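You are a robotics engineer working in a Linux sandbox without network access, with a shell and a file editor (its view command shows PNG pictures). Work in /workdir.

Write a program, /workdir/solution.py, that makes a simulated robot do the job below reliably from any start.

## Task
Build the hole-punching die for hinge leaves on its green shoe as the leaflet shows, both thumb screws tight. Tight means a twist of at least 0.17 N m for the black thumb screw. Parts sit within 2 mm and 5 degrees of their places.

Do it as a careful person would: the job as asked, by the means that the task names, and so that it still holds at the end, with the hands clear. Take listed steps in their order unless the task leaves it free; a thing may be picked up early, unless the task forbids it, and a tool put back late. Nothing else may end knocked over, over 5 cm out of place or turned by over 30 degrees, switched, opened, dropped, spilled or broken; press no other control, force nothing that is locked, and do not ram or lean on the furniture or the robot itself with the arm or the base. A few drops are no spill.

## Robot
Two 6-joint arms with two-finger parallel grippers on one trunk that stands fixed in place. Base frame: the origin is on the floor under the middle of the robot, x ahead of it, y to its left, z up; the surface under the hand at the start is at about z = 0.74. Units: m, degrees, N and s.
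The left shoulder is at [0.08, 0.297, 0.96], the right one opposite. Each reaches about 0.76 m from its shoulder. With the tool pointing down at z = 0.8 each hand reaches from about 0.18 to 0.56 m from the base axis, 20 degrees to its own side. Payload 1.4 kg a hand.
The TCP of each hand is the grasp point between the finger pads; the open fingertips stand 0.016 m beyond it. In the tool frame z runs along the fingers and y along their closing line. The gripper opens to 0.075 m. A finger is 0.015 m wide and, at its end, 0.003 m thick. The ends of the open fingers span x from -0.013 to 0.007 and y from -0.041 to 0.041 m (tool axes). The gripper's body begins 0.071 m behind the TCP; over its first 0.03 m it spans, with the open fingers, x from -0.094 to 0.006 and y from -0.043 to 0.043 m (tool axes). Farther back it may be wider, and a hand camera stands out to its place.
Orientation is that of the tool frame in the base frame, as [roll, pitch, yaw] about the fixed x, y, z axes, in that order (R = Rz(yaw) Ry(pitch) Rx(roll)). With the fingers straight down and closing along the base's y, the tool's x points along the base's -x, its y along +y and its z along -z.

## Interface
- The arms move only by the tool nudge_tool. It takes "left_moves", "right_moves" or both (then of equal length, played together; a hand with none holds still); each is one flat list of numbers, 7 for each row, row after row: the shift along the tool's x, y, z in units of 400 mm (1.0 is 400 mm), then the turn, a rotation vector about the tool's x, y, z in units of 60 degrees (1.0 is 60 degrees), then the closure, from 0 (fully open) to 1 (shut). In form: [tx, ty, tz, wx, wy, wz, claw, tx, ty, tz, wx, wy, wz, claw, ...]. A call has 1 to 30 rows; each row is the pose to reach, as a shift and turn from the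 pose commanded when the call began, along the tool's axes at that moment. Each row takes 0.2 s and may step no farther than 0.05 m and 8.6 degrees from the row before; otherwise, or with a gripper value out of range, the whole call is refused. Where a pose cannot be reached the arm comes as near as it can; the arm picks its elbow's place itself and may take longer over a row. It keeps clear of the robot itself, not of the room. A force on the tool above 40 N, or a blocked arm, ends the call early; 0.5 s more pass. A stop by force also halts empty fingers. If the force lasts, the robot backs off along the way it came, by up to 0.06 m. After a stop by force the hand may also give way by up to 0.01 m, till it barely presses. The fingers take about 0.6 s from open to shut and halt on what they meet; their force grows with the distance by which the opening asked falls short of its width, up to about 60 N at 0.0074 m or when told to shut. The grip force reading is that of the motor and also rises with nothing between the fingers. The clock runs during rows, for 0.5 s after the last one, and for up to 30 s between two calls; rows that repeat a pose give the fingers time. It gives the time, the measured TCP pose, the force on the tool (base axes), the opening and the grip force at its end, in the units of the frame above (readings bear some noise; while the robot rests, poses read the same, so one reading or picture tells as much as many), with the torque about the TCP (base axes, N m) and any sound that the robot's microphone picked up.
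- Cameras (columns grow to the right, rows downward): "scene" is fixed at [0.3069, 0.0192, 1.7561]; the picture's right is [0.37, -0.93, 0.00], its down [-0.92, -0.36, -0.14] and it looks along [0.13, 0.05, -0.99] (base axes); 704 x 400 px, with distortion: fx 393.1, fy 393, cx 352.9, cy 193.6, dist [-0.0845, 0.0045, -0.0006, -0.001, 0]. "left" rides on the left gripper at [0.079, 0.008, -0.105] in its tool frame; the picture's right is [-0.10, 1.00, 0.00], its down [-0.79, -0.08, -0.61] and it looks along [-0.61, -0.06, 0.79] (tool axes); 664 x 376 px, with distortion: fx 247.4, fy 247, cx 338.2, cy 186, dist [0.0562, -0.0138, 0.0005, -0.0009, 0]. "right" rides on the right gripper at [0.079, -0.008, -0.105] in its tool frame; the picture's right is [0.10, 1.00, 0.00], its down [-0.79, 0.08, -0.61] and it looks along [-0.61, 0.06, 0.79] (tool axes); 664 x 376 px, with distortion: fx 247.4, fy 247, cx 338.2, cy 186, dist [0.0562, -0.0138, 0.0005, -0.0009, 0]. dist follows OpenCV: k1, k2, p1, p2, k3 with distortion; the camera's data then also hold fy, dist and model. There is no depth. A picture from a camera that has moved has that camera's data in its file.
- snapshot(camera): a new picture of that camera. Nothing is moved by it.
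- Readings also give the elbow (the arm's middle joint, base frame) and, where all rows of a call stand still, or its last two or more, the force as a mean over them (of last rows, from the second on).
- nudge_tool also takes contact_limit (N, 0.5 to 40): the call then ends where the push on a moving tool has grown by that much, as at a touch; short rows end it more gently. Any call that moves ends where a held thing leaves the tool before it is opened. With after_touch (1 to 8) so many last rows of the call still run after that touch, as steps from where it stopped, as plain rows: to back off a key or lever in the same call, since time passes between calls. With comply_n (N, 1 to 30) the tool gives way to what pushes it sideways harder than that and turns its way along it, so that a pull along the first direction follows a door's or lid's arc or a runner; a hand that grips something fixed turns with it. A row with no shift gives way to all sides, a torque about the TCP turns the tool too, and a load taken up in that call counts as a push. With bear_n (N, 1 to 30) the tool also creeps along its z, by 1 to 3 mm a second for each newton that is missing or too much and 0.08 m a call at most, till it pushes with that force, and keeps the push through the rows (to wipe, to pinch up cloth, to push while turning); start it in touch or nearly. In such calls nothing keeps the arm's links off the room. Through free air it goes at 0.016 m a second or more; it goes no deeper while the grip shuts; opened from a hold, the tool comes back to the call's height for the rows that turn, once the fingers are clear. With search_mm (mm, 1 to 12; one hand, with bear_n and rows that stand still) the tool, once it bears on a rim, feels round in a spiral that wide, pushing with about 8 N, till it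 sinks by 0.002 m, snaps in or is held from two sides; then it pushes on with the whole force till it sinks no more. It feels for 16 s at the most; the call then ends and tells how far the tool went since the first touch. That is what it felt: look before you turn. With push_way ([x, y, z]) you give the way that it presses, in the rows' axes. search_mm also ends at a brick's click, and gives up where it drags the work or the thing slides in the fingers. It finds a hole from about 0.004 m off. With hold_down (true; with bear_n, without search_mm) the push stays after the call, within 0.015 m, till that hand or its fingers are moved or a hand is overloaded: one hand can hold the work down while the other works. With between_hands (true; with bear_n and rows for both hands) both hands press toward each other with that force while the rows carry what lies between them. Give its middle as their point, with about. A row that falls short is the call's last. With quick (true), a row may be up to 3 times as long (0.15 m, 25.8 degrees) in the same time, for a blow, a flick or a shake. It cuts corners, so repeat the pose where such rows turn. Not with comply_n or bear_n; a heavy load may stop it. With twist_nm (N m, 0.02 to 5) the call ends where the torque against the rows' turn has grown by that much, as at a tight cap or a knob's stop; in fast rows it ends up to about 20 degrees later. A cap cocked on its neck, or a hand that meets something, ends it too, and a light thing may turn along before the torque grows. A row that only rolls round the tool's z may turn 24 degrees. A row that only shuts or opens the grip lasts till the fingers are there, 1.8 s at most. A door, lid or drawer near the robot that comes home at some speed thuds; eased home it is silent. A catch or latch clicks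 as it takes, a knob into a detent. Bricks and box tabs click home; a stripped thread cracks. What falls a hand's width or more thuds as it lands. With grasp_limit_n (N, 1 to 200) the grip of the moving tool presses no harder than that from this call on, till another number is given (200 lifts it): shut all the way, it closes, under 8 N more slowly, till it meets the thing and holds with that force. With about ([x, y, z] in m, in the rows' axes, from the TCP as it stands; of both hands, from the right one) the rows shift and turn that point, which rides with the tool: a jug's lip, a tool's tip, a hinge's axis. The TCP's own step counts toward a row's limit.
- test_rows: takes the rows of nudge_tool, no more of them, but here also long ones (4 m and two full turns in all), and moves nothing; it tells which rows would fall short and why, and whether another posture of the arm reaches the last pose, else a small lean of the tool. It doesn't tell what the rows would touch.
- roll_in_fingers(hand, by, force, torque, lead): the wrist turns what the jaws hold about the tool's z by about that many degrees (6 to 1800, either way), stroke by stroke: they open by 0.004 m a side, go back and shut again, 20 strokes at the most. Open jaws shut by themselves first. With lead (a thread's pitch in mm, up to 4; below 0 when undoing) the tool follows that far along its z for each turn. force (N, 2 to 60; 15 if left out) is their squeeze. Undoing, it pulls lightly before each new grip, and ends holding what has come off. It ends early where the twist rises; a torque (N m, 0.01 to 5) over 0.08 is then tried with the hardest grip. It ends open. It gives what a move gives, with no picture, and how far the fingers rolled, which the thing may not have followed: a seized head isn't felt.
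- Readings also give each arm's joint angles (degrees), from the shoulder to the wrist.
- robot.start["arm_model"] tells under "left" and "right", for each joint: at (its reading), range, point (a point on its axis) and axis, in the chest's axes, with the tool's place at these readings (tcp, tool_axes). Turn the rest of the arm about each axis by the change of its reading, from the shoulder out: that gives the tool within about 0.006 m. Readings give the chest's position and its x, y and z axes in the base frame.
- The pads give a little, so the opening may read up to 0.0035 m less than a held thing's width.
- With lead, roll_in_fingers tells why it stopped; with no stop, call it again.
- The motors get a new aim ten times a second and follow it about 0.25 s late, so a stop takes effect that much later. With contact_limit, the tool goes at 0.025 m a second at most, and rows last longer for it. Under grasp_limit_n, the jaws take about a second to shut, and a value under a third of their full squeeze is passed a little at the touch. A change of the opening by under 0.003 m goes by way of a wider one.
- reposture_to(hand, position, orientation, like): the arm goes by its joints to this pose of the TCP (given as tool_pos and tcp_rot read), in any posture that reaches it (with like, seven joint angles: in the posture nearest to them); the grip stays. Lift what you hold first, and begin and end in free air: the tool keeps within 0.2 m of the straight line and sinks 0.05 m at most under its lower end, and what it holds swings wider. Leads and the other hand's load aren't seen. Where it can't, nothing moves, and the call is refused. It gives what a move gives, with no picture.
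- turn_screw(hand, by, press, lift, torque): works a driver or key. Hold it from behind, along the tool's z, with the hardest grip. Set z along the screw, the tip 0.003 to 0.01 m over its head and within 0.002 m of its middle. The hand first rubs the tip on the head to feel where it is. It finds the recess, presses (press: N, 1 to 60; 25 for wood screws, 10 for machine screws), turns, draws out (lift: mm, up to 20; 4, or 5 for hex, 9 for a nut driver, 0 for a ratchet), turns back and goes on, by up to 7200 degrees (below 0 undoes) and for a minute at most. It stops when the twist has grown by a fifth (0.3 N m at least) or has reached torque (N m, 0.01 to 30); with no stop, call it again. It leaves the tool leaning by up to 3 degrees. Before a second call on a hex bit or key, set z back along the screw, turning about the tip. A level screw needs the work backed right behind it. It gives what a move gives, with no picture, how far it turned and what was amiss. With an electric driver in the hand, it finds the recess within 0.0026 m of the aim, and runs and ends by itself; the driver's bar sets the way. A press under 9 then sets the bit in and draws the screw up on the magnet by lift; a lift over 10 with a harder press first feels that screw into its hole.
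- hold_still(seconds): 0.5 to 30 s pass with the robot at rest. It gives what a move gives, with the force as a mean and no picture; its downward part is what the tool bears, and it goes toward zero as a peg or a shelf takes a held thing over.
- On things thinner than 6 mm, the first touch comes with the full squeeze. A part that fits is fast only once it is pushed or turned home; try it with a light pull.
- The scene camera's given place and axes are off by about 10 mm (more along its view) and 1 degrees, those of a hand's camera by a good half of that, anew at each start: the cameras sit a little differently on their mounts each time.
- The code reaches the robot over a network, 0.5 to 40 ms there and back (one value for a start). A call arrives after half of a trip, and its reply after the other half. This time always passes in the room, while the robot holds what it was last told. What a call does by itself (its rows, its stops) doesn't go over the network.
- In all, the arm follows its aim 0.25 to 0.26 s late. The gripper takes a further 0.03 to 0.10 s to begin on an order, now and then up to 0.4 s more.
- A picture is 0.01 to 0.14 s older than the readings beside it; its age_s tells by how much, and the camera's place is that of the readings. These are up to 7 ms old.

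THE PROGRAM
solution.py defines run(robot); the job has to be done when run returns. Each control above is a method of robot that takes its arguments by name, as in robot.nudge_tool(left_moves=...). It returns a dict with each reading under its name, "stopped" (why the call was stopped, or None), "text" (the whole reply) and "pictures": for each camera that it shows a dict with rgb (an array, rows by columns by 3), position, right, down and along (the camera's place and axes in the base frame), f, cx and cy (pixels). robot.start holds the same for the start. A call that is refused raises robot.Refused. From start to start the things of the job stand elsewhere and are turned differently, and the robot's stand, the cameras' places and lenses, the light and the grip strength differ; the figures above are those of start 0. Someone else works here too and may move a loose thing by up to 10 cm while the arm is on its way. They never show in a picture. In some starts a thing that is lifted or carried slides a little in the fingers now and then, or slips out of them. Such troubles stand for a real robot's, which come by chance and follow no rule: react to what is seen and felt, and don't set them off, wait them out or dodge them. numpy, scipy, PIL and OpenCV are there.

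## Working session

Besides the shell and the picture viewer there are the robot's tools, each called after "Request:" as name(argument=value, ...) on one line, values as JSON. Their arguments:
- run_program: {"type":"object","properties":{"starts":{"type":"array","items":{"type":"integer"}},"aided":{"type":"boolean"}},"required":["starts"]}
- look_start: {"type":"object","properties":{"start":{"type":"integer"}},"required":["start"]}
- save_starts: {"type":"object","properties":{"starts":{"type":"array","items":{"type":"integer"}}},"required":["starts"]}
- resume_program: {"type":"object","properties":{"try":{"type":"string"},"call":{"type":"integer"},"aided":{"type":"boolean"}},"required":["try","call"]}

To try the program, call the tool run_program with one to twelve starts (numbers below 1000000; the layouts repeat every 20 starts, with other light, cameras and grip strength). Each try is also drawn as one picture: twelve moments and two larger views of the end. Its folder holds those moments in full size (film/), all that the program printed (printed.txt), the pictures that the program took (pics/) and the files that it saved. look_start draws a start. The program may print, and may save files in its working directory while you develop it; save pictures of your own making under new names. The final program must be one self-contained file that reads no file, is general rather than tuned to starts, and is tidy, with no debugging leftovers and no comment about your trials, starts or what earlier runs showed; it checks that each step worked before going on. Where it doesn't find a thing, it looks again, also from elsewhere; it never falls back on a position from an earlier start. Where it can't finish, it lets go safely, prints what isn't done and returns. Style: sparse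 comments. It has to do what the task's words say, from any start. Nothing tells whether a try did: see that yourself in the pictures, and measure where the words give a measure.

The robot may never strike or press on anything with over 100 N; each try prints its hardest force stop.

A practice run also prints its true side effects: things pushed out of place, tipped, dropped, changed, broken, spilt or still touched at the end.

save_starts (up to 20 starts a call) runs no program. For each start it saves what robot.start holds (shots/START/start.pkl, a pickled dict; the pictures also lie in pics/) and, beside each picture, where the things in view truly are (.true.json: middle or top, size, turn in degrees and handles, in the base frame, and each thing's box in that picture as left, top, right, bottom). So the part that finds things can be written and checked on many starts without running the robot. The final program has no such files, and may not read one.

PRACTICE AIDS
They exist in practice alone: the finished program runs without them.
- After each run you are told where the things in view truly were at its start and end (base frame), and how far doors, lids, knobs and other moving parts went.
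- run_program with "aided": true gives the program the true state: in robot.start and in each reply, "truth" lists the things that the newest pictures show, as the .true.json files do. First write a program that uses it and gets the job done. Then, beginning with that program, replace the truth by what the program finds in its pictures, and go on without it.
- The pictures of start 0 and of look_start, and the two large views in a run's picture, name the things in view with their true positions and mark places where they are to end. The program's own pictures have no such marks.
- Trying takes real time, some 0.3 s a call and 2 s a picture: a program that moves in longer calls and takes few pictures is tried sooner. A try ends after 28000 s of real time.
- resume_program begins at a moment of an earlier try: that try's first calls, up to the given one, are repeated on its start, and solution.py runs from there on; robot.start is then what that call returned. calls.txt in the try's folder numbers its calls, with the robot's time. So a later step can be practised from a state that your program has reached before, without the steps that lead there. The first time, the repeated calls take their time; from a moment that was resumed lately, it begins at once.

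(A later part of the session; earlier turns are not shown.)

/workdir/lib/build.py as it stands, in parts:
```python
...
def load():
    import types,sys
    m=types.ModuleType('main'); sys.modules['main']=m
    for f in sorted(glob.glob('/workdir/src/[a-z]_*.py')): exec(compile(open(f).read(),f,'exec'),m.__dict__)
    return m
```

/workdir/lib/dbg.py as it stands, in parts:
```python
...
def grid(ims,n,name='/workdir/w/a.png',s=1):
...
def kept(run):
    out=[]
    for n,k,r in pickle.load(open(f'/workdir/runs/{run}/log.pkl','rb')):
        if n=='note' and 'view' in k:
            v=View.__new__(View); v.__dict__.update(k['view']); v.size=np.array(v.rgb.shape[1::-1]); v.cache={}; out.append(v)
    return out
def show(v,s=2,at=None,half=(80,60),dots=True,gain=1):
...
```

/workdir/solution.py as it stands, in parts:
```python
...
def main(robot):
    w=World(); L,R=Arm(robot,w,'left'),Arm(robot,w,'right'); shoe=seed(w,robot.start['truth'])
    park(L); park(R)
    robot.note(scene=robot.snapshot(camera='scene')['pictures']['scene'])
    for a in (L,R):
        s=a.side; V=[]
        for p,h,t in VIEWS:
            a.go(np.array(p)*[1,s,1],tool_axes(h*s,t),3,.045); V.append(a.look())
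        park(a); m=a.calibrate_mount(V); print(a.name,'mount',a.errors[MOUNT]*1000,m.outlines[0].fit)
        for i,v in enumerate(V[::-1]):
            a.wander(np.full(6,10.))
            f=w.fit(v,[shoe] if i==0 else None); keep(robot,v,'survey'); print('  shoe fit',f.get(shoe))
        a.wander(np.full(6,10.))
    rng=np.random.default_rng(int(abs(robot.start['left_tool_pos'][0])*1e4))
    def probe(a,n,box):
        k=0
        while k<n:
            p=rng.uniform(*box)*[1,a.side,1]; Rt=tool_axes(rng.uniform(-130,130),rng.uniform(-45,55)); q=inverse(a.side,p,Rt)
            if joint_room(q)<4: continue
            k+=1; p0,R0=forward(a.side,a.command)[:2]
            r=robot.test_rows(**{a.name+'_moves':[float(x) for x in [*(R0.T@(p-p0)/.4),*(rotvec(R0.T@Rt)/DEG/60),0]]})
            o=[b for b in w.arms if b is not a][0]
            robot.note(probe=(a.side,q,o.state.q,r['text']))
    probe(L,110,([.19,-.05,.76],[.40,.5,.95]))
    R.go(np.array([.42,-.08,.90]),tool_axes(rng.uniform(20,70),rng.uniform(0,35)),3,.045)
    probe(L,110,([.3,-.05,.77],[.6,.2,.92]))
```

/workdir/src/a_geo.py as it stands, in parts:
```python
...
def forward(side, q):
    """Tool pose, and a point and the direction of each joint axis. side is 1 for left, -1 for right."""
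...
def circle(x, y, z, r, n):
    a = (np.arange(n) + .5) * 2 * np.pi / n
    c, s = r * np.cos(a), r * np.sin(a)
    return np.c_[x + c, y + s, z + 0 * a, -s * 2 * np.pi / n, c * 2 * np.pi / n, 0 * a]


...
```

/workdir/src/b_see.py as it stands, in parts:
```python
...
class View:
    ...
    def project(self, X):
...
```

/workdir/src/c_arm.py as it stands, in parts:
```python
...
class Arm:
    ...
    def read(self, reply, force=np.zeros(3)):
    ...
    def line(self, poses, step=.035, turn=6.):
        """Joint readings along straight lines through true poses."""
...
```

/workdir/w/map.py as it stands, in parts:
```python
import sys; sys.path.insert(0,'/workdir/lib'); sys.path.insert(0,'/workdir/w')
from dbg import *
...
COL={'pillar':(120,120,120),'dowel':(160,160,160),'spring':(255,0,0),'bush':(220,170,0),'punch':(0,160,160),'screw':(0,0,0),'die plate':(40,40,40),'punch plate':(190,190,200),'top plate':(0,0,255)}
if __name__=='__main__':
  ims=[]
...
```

```bash
cd /workdir; cat > w/t.py <<'E'
import sys; sys.path.insert(0,'/workdir/lib')
from dbg import *
V=kept('016_start7')
grid([show(v,1) for v in V],3)
import collections,re
for s in (7,):
    P=[k['probe'] for n,k,r in pickle.load(open(f'/workdir/runs/016_start{s}/log.pkl','rb')) if n=='note' and 'probe' in k]
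    print(collections.Counter(re.sub(r'[-\d.]+','#',p[3]) for p in P).most_common(8))
E
python w/t.py; cat runs/016_start7/out.txt
```

```text
[('every row is in reach', 187), ('left hand would fall short: row # (row #: the arm would meet the other arm; short by # m and # degrees; no clear posture reaches the last pose from here; it does with the tool turned by [#, #, #] degrees about the base axes)', 19), ("left hand would fall short: row # (row #: the arm would meet the robot's body; short by # m and # degrees; no clear posture reaches the last pose from here; it does with the tool turned by [#, #, #] degrees about the base axes)", 8), ('left hand would fall short: row # (row #: the arm would meet the other arm; short by # m and # degrees; no clear posture reaches the last pose from here)', 3), ("left hand would fall short: row # (row #: the arm would meet the robot's body; short by # m and # degrees; another posture of the arm reaches the last pose)", 2), ("left hand would fall short: row # (row #: the arm would meet the robot's body; short by # m and # degrees; no clear posture reaches the last pose from here)", 1)]
left mount [  7.946  -4.498  -3.482  -5.773  -5.526 -12.198] 0.7968680420705434
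  shoe fit 0.6809992516294155
  shoe fit 0.6334605301113181
  shoe fit 0.5584838963736773
  shoe fit 0.6585593069323488
  shoe fit 0.6382840607047406
  shoe fit 0.6678702141288976
right mount [  2.028   0.862   7.604 -15.121   9.546  -4.861] 0.8073511191592329
  shoe fit 0.6898778435217554
  shoe fit 0.6930082781195823
  shoe fit 0.6375934416362701
  shoe fit 0.7133285557683983
  shoe fit 0.6807645319602729
  shoe fit 0.7902901848964424
```

View /workdir/w/a.png

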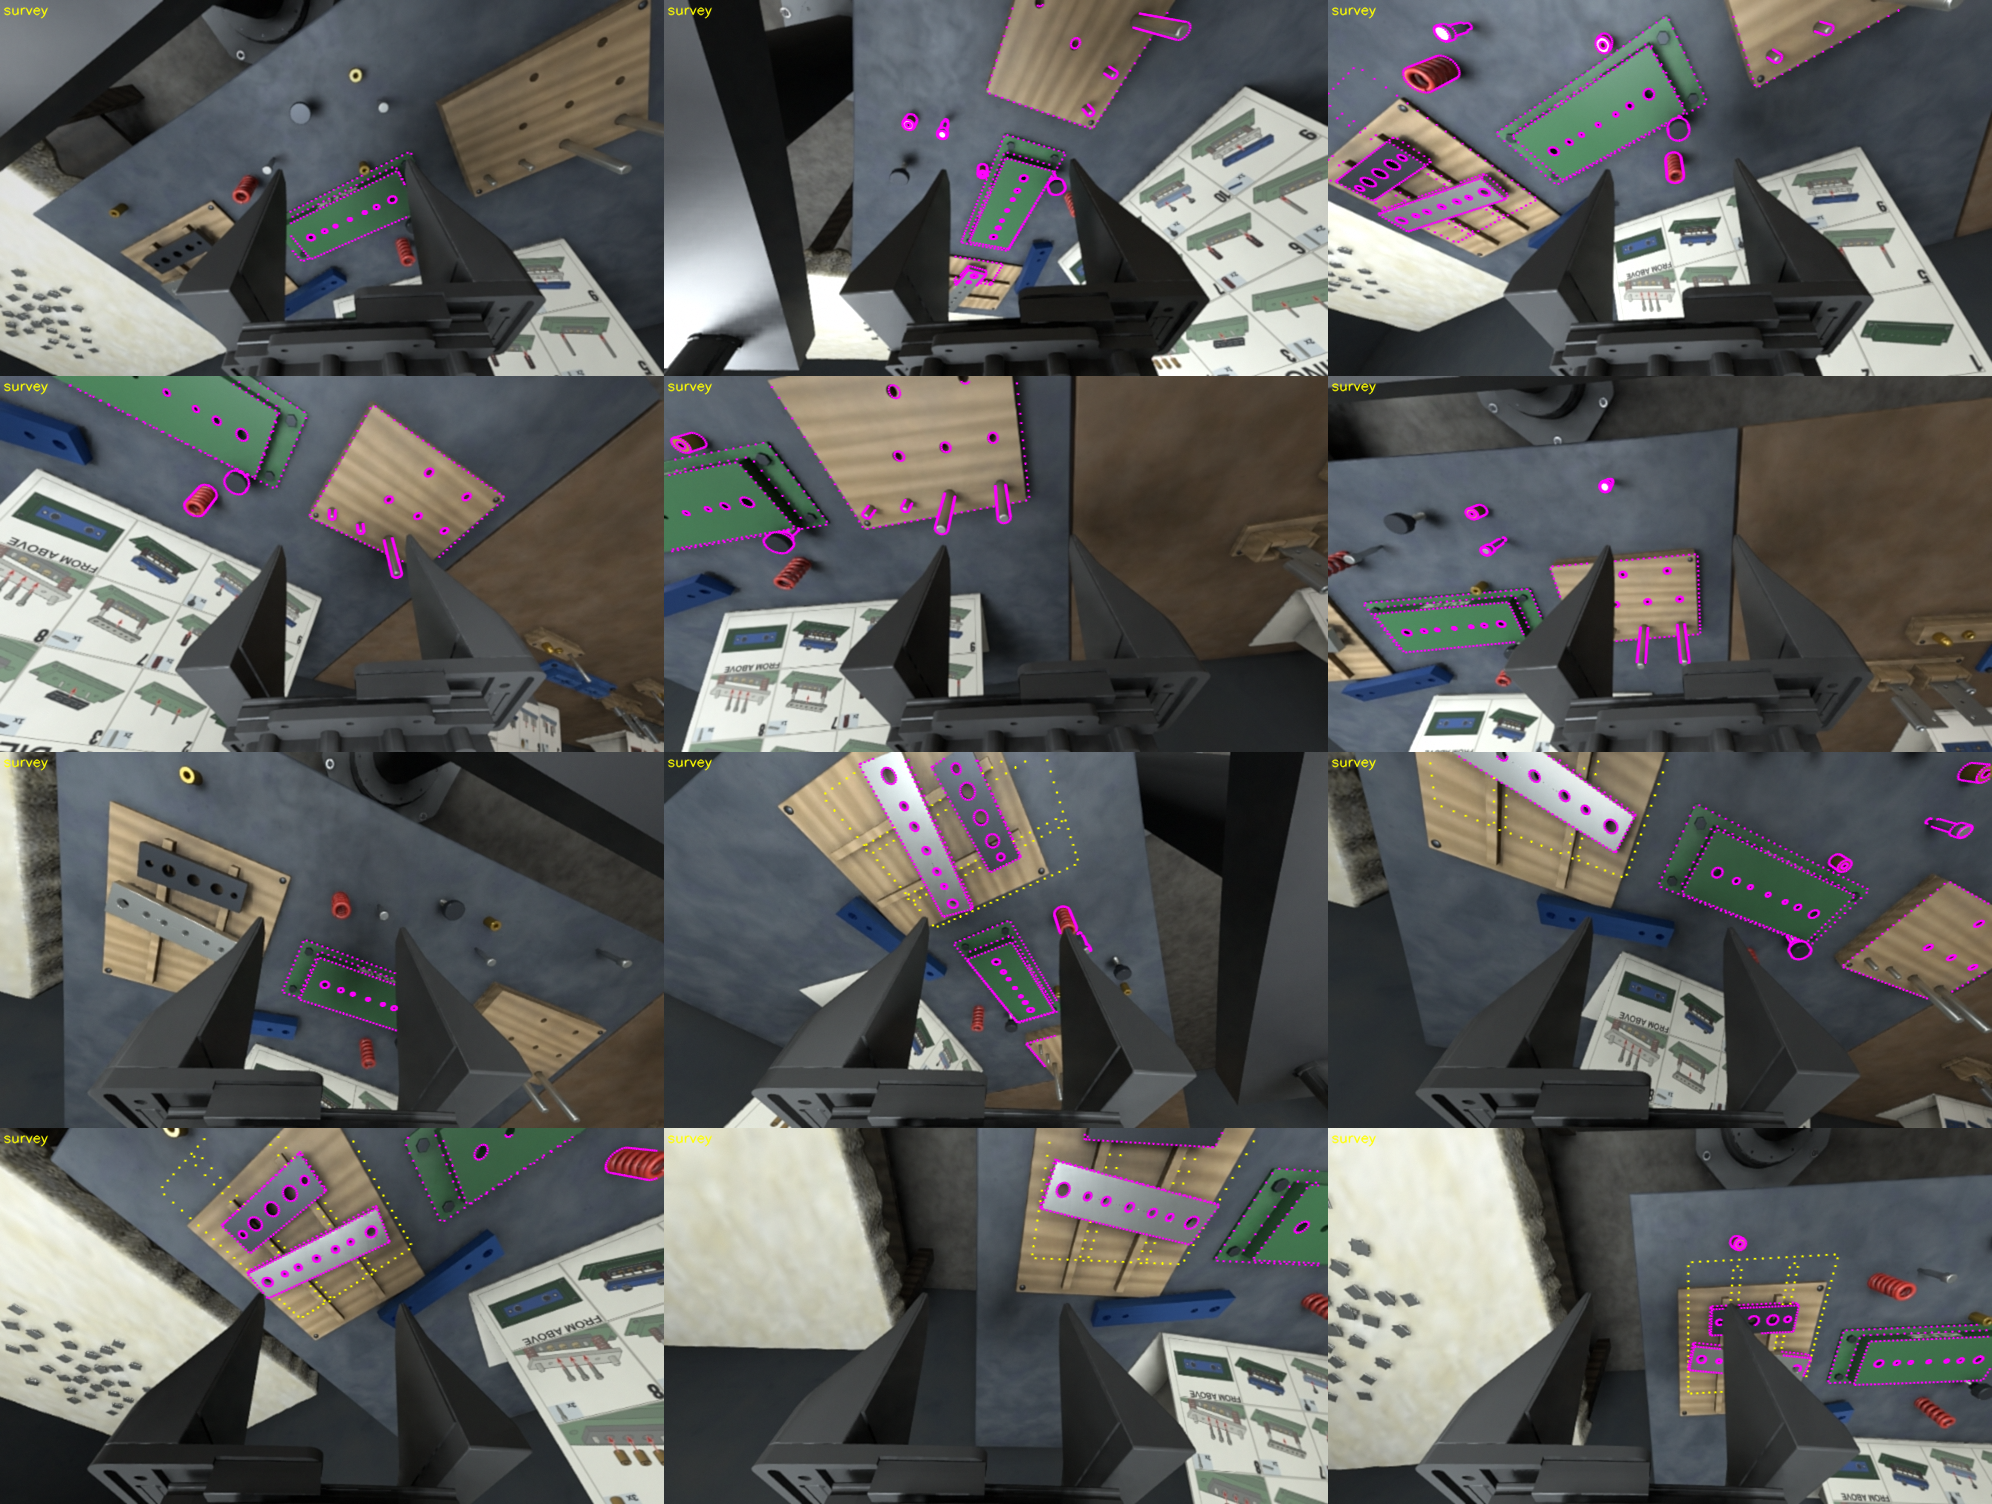

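```bash
cd /workdir; cat > w/t.py <<'E'
import sys; sys.path.insert(0,'/workdir/lib')
from dbg import *
def ortho(v,c,z,hx,hy,res=.5):
    xs=np.arange(hx,-hx,-res); ys=np.arange(hy,-hy,-res)
    X=np.stack([c[0]+xs[:,None]*MM+0*ys,c[1]+ys*MM+0*xs[:,None],z+0*xs[:,None]*ys],-1)
    im=cv2.remap(v.rgb,v.project(X).astype(np.float32),None,cv2.INTER_CUBIC)
    for k in range(-200,201,20):
        if abs(k)<hx: r=int((hx-k)/res); cv2.line(im,(0,r),(8,r),(255,255,0)); cv2.putText(im,str(k),(9,r+3),0,.3,(255,255,0))
        if abs(k)<hy: r=int((hy-k)/res); cv2.line(im,(r,0),(r,8),(255,255,0)); cv2.putText(im,str(k),(r-8,18),0,.3,(255,255,0))
    return im
if __name__=='__main__':
  V=kept('016_start7'); sh=V[0].bodies[0][1]; c=sh+[-.02,-.27,0]
  grid([ortho(V[i],c,z,130,120) for z in (.746,.758) for i in (6,9,10)],3)
E
python w/t.py; cp w/t.py w/ortho.py
```

```text
(no output)
```

View /workdir/w/a.png

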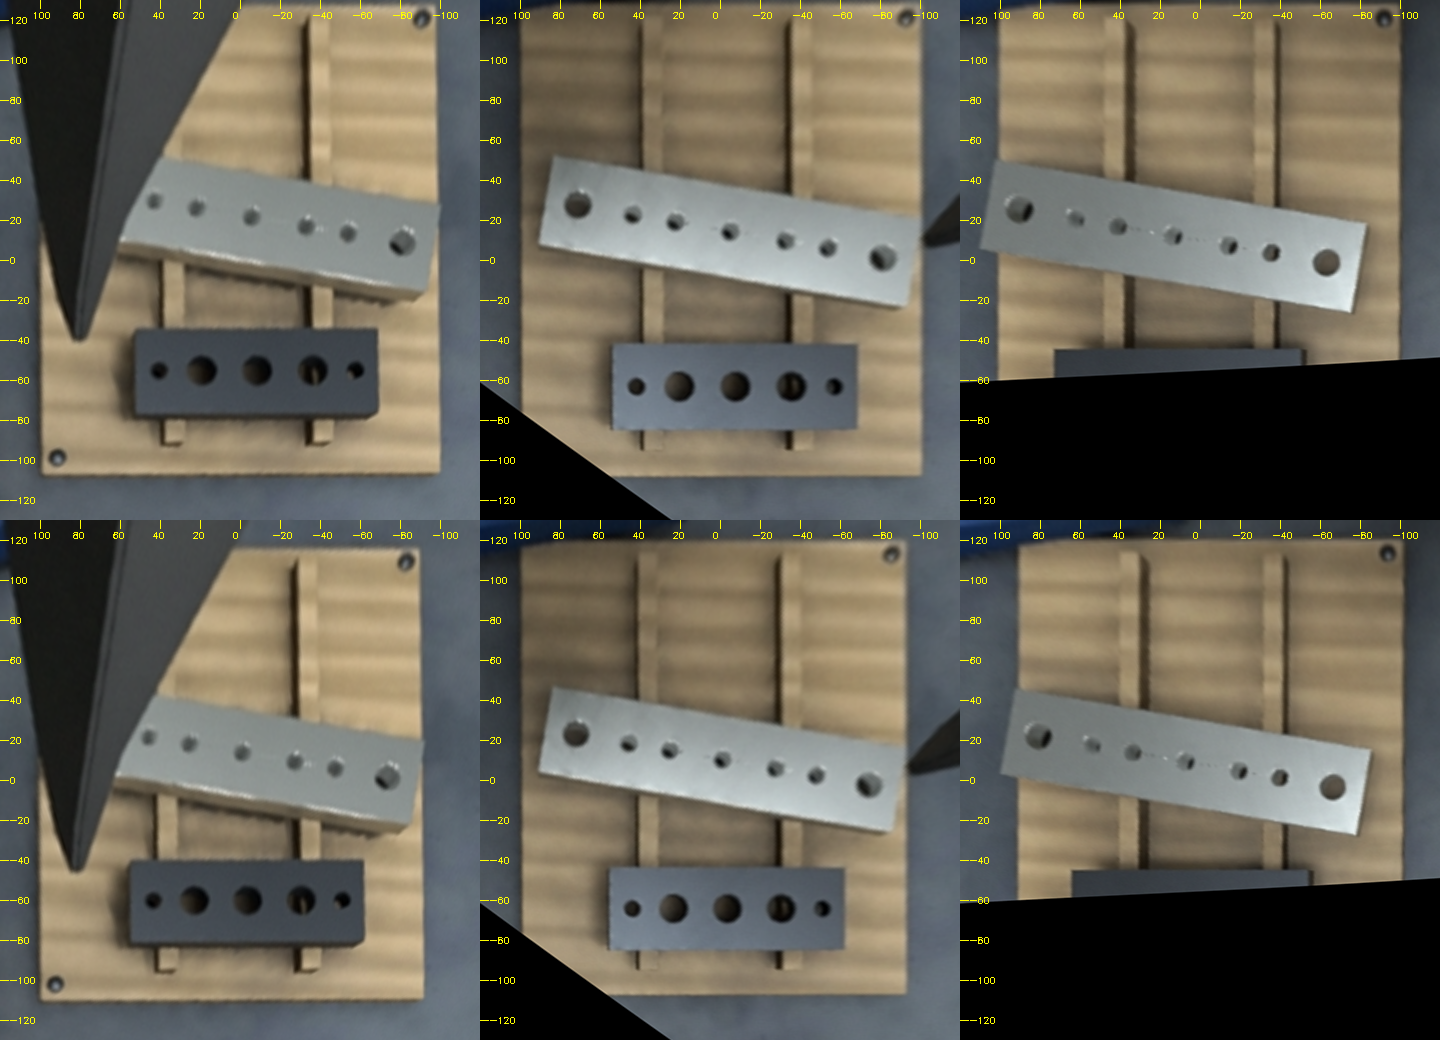

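```bash
cd /workdir; cat > w/t.py <<'E'
import sys; sys.path.insert(0,'/workdir/lib'); sys.path.insert(0,'/workdir/w')
from ortho import *
V=kept('016_start7'); sh=V[0].bodies[0][1]; c=sh+[-.02,.28,0]
ims=[ortho(V[i],c,.762,100,130) for i in (0,3,4)]
ims+=[ortho(V[i],sh,.745,70,130) for i in (2,8,1)]
V=kept('016_start12'); sh2=V[0].bodies[0][1]
ims+=[ortho(V[i],sh2+[.05,0,0],.74,330,520,2) for i in (2,8,5)]
grid(ims,3)
for v in V[:1]:
  for b in v.bodies[:3]: print(b[0],b[1])
print(V[-1].bodies[1][1]-V[-1].bodies[0][1])
E
python w/t.py
```

```text
shoe [ 0.405 -0.125  0.762]
rack [0.385 0.155 0.762]
tray [ 0.35  -0.385  0.758]
[-0.019  0.278 -0.   ]
```

View /workdir/w/a.png

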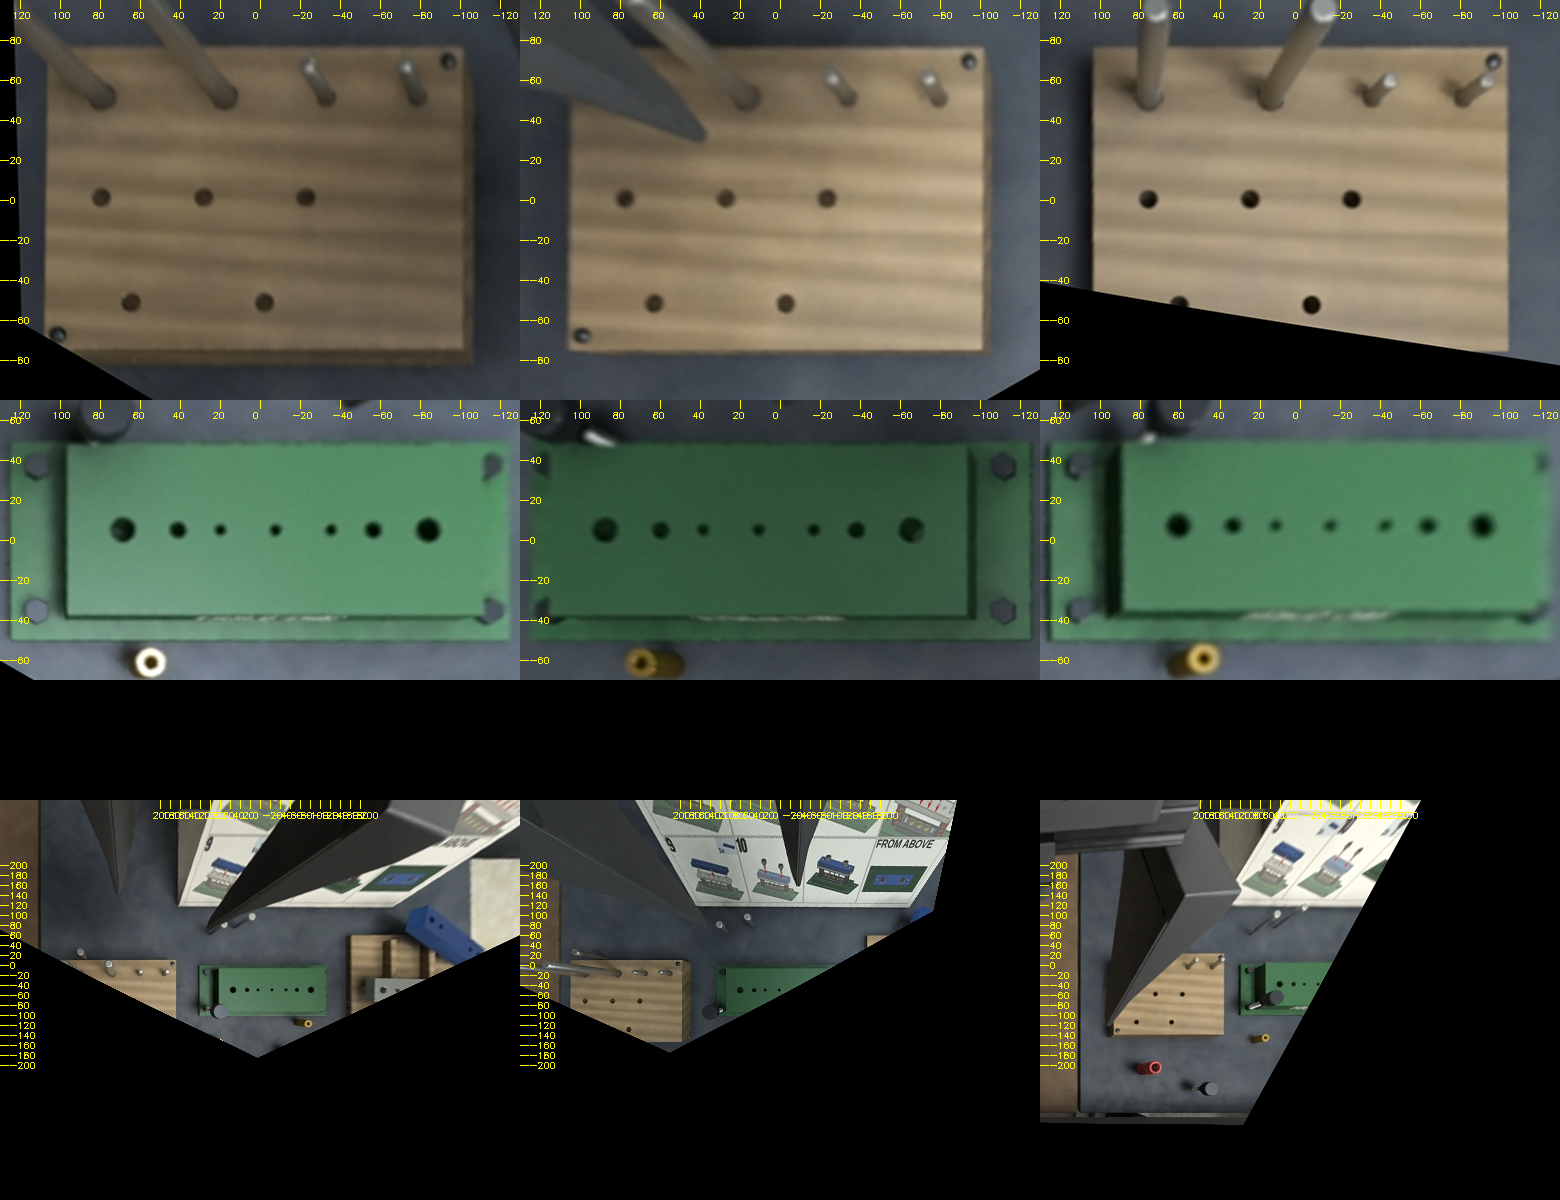

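```bash
cd /workdir; python - <<'E'
s=open('solution.py').read()
s=s[:s.index('    rng=np.random')]
open('solution.py','w').write(s)
E
cat > w/selfc.py <<'E'
import sys; sys.path.insert(0,'/workdir/lib')
from dbg import *
P=[k['probe'] for s in (7,17,12,1) for n,k,r in pickle.load(open(f'/workdir/runs/016_start{s}/log.pkl','rb')) if n=='note' and 'probe' in k]
def pts(side,q):
    p,R,J,ax=forward(side,q)
    return dict(elbow=J[2],j4=J[3],j5=J[4],w6=p-R[:,2]*.166,palm=p+R@[-.0,0,-.09],front=p+R@[-.07,0,-.09],cam=p+R@[.085,0,-.115],tip=p)
rows=[]
for side,q,o,t in P:
    a=pts(side,q); body="robot's body" in t; oth='other arm' in t
    if body and 0: print({k:v.round(2)[[0,2]] for k,v in a.items() if k in('j4','j5','w6','cam','front')},a['j5'][1].round(2))
    rows.append((a,pts(-side,o),body,oth,t))
B=np.array([r[2] for r in rows]); O=np.array([r[3] for r in rows]); print(len(B),B.sum(),O.sum())
im=np.full((700,1500,3),255,np.uint8)
for i,k in enumerate(('j4','j5','w6','cam','front','palm')):
    for r in rows:
        if r[3]: continue
        p=r[0][k]; cv2.circle(im,(int(i%3*500+(p[0])*1000),int(i//3*350+350-(p[2]-.75)*900)),2,(255,0,0) if r[2] else (0,160,0),-1)
    cv2.putText(im,k,(i%3*500+10,i//3*350+20),0,.5,(0,0,0))
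    for x in (0,.1,.2,.3): cv2.line(im,(int(i%3*500+x*1000),i//3*350),(int(i%3*500+x*1000),i//3*350+350),(200,200,200))
    for z in (.8,.9,1.0): y=int(i//3*350+350-(z-.75)*900); cv2.line(im,(i%3*500,y),(i%3*500+400,y),(200,200,200))
grid([im],1)
def cloud(a):
    c=[a[k] for k in ('j4','j5','w6','palm','front','cam','tip')]+[(a['tip']+a['palm'])/2]+[a['elbow']*t+a['j4']*(1-t) for t in (.25,.5,.75)]
    return np.array(c)
rad=np.array([.04,.04,.045,.05,.05,.025,.02,.04,.04,.04,.04])
D=np.array([(norm(cloud(r[0])[:,None]-cloud(r[1])[None],axis=2)-rad-rad[:,None]).min() for r in rows])
print('blocked',np.sort(D[O])[-25:].round(3)); print('free',np.sort(D[~O&~B])[:25].round(3))
E
python w/selfc.py
```

```text
880 50 104
blocked [0.008 0.01  0.01  0.011 0.011 0.013 0.014 0.014 0.017 0.02  0.021 0.024 0.025 0.026 0.027 0.027 0.03  0.032 0.033 0.034 0.042 0.043 0.047 0.068 0.07 ]
free [-0.04  -0.028 -0.019 -0.017 -0.016 -0.016 -0.014 -0.013 -0.012 -0.009 -0.007 -0.007 -0.005 -0.005 -0.003 -0.003 -0.002 -0.002 -0.001 -0.001 -0.001  0.     0.001  0.002
  0.003]
```

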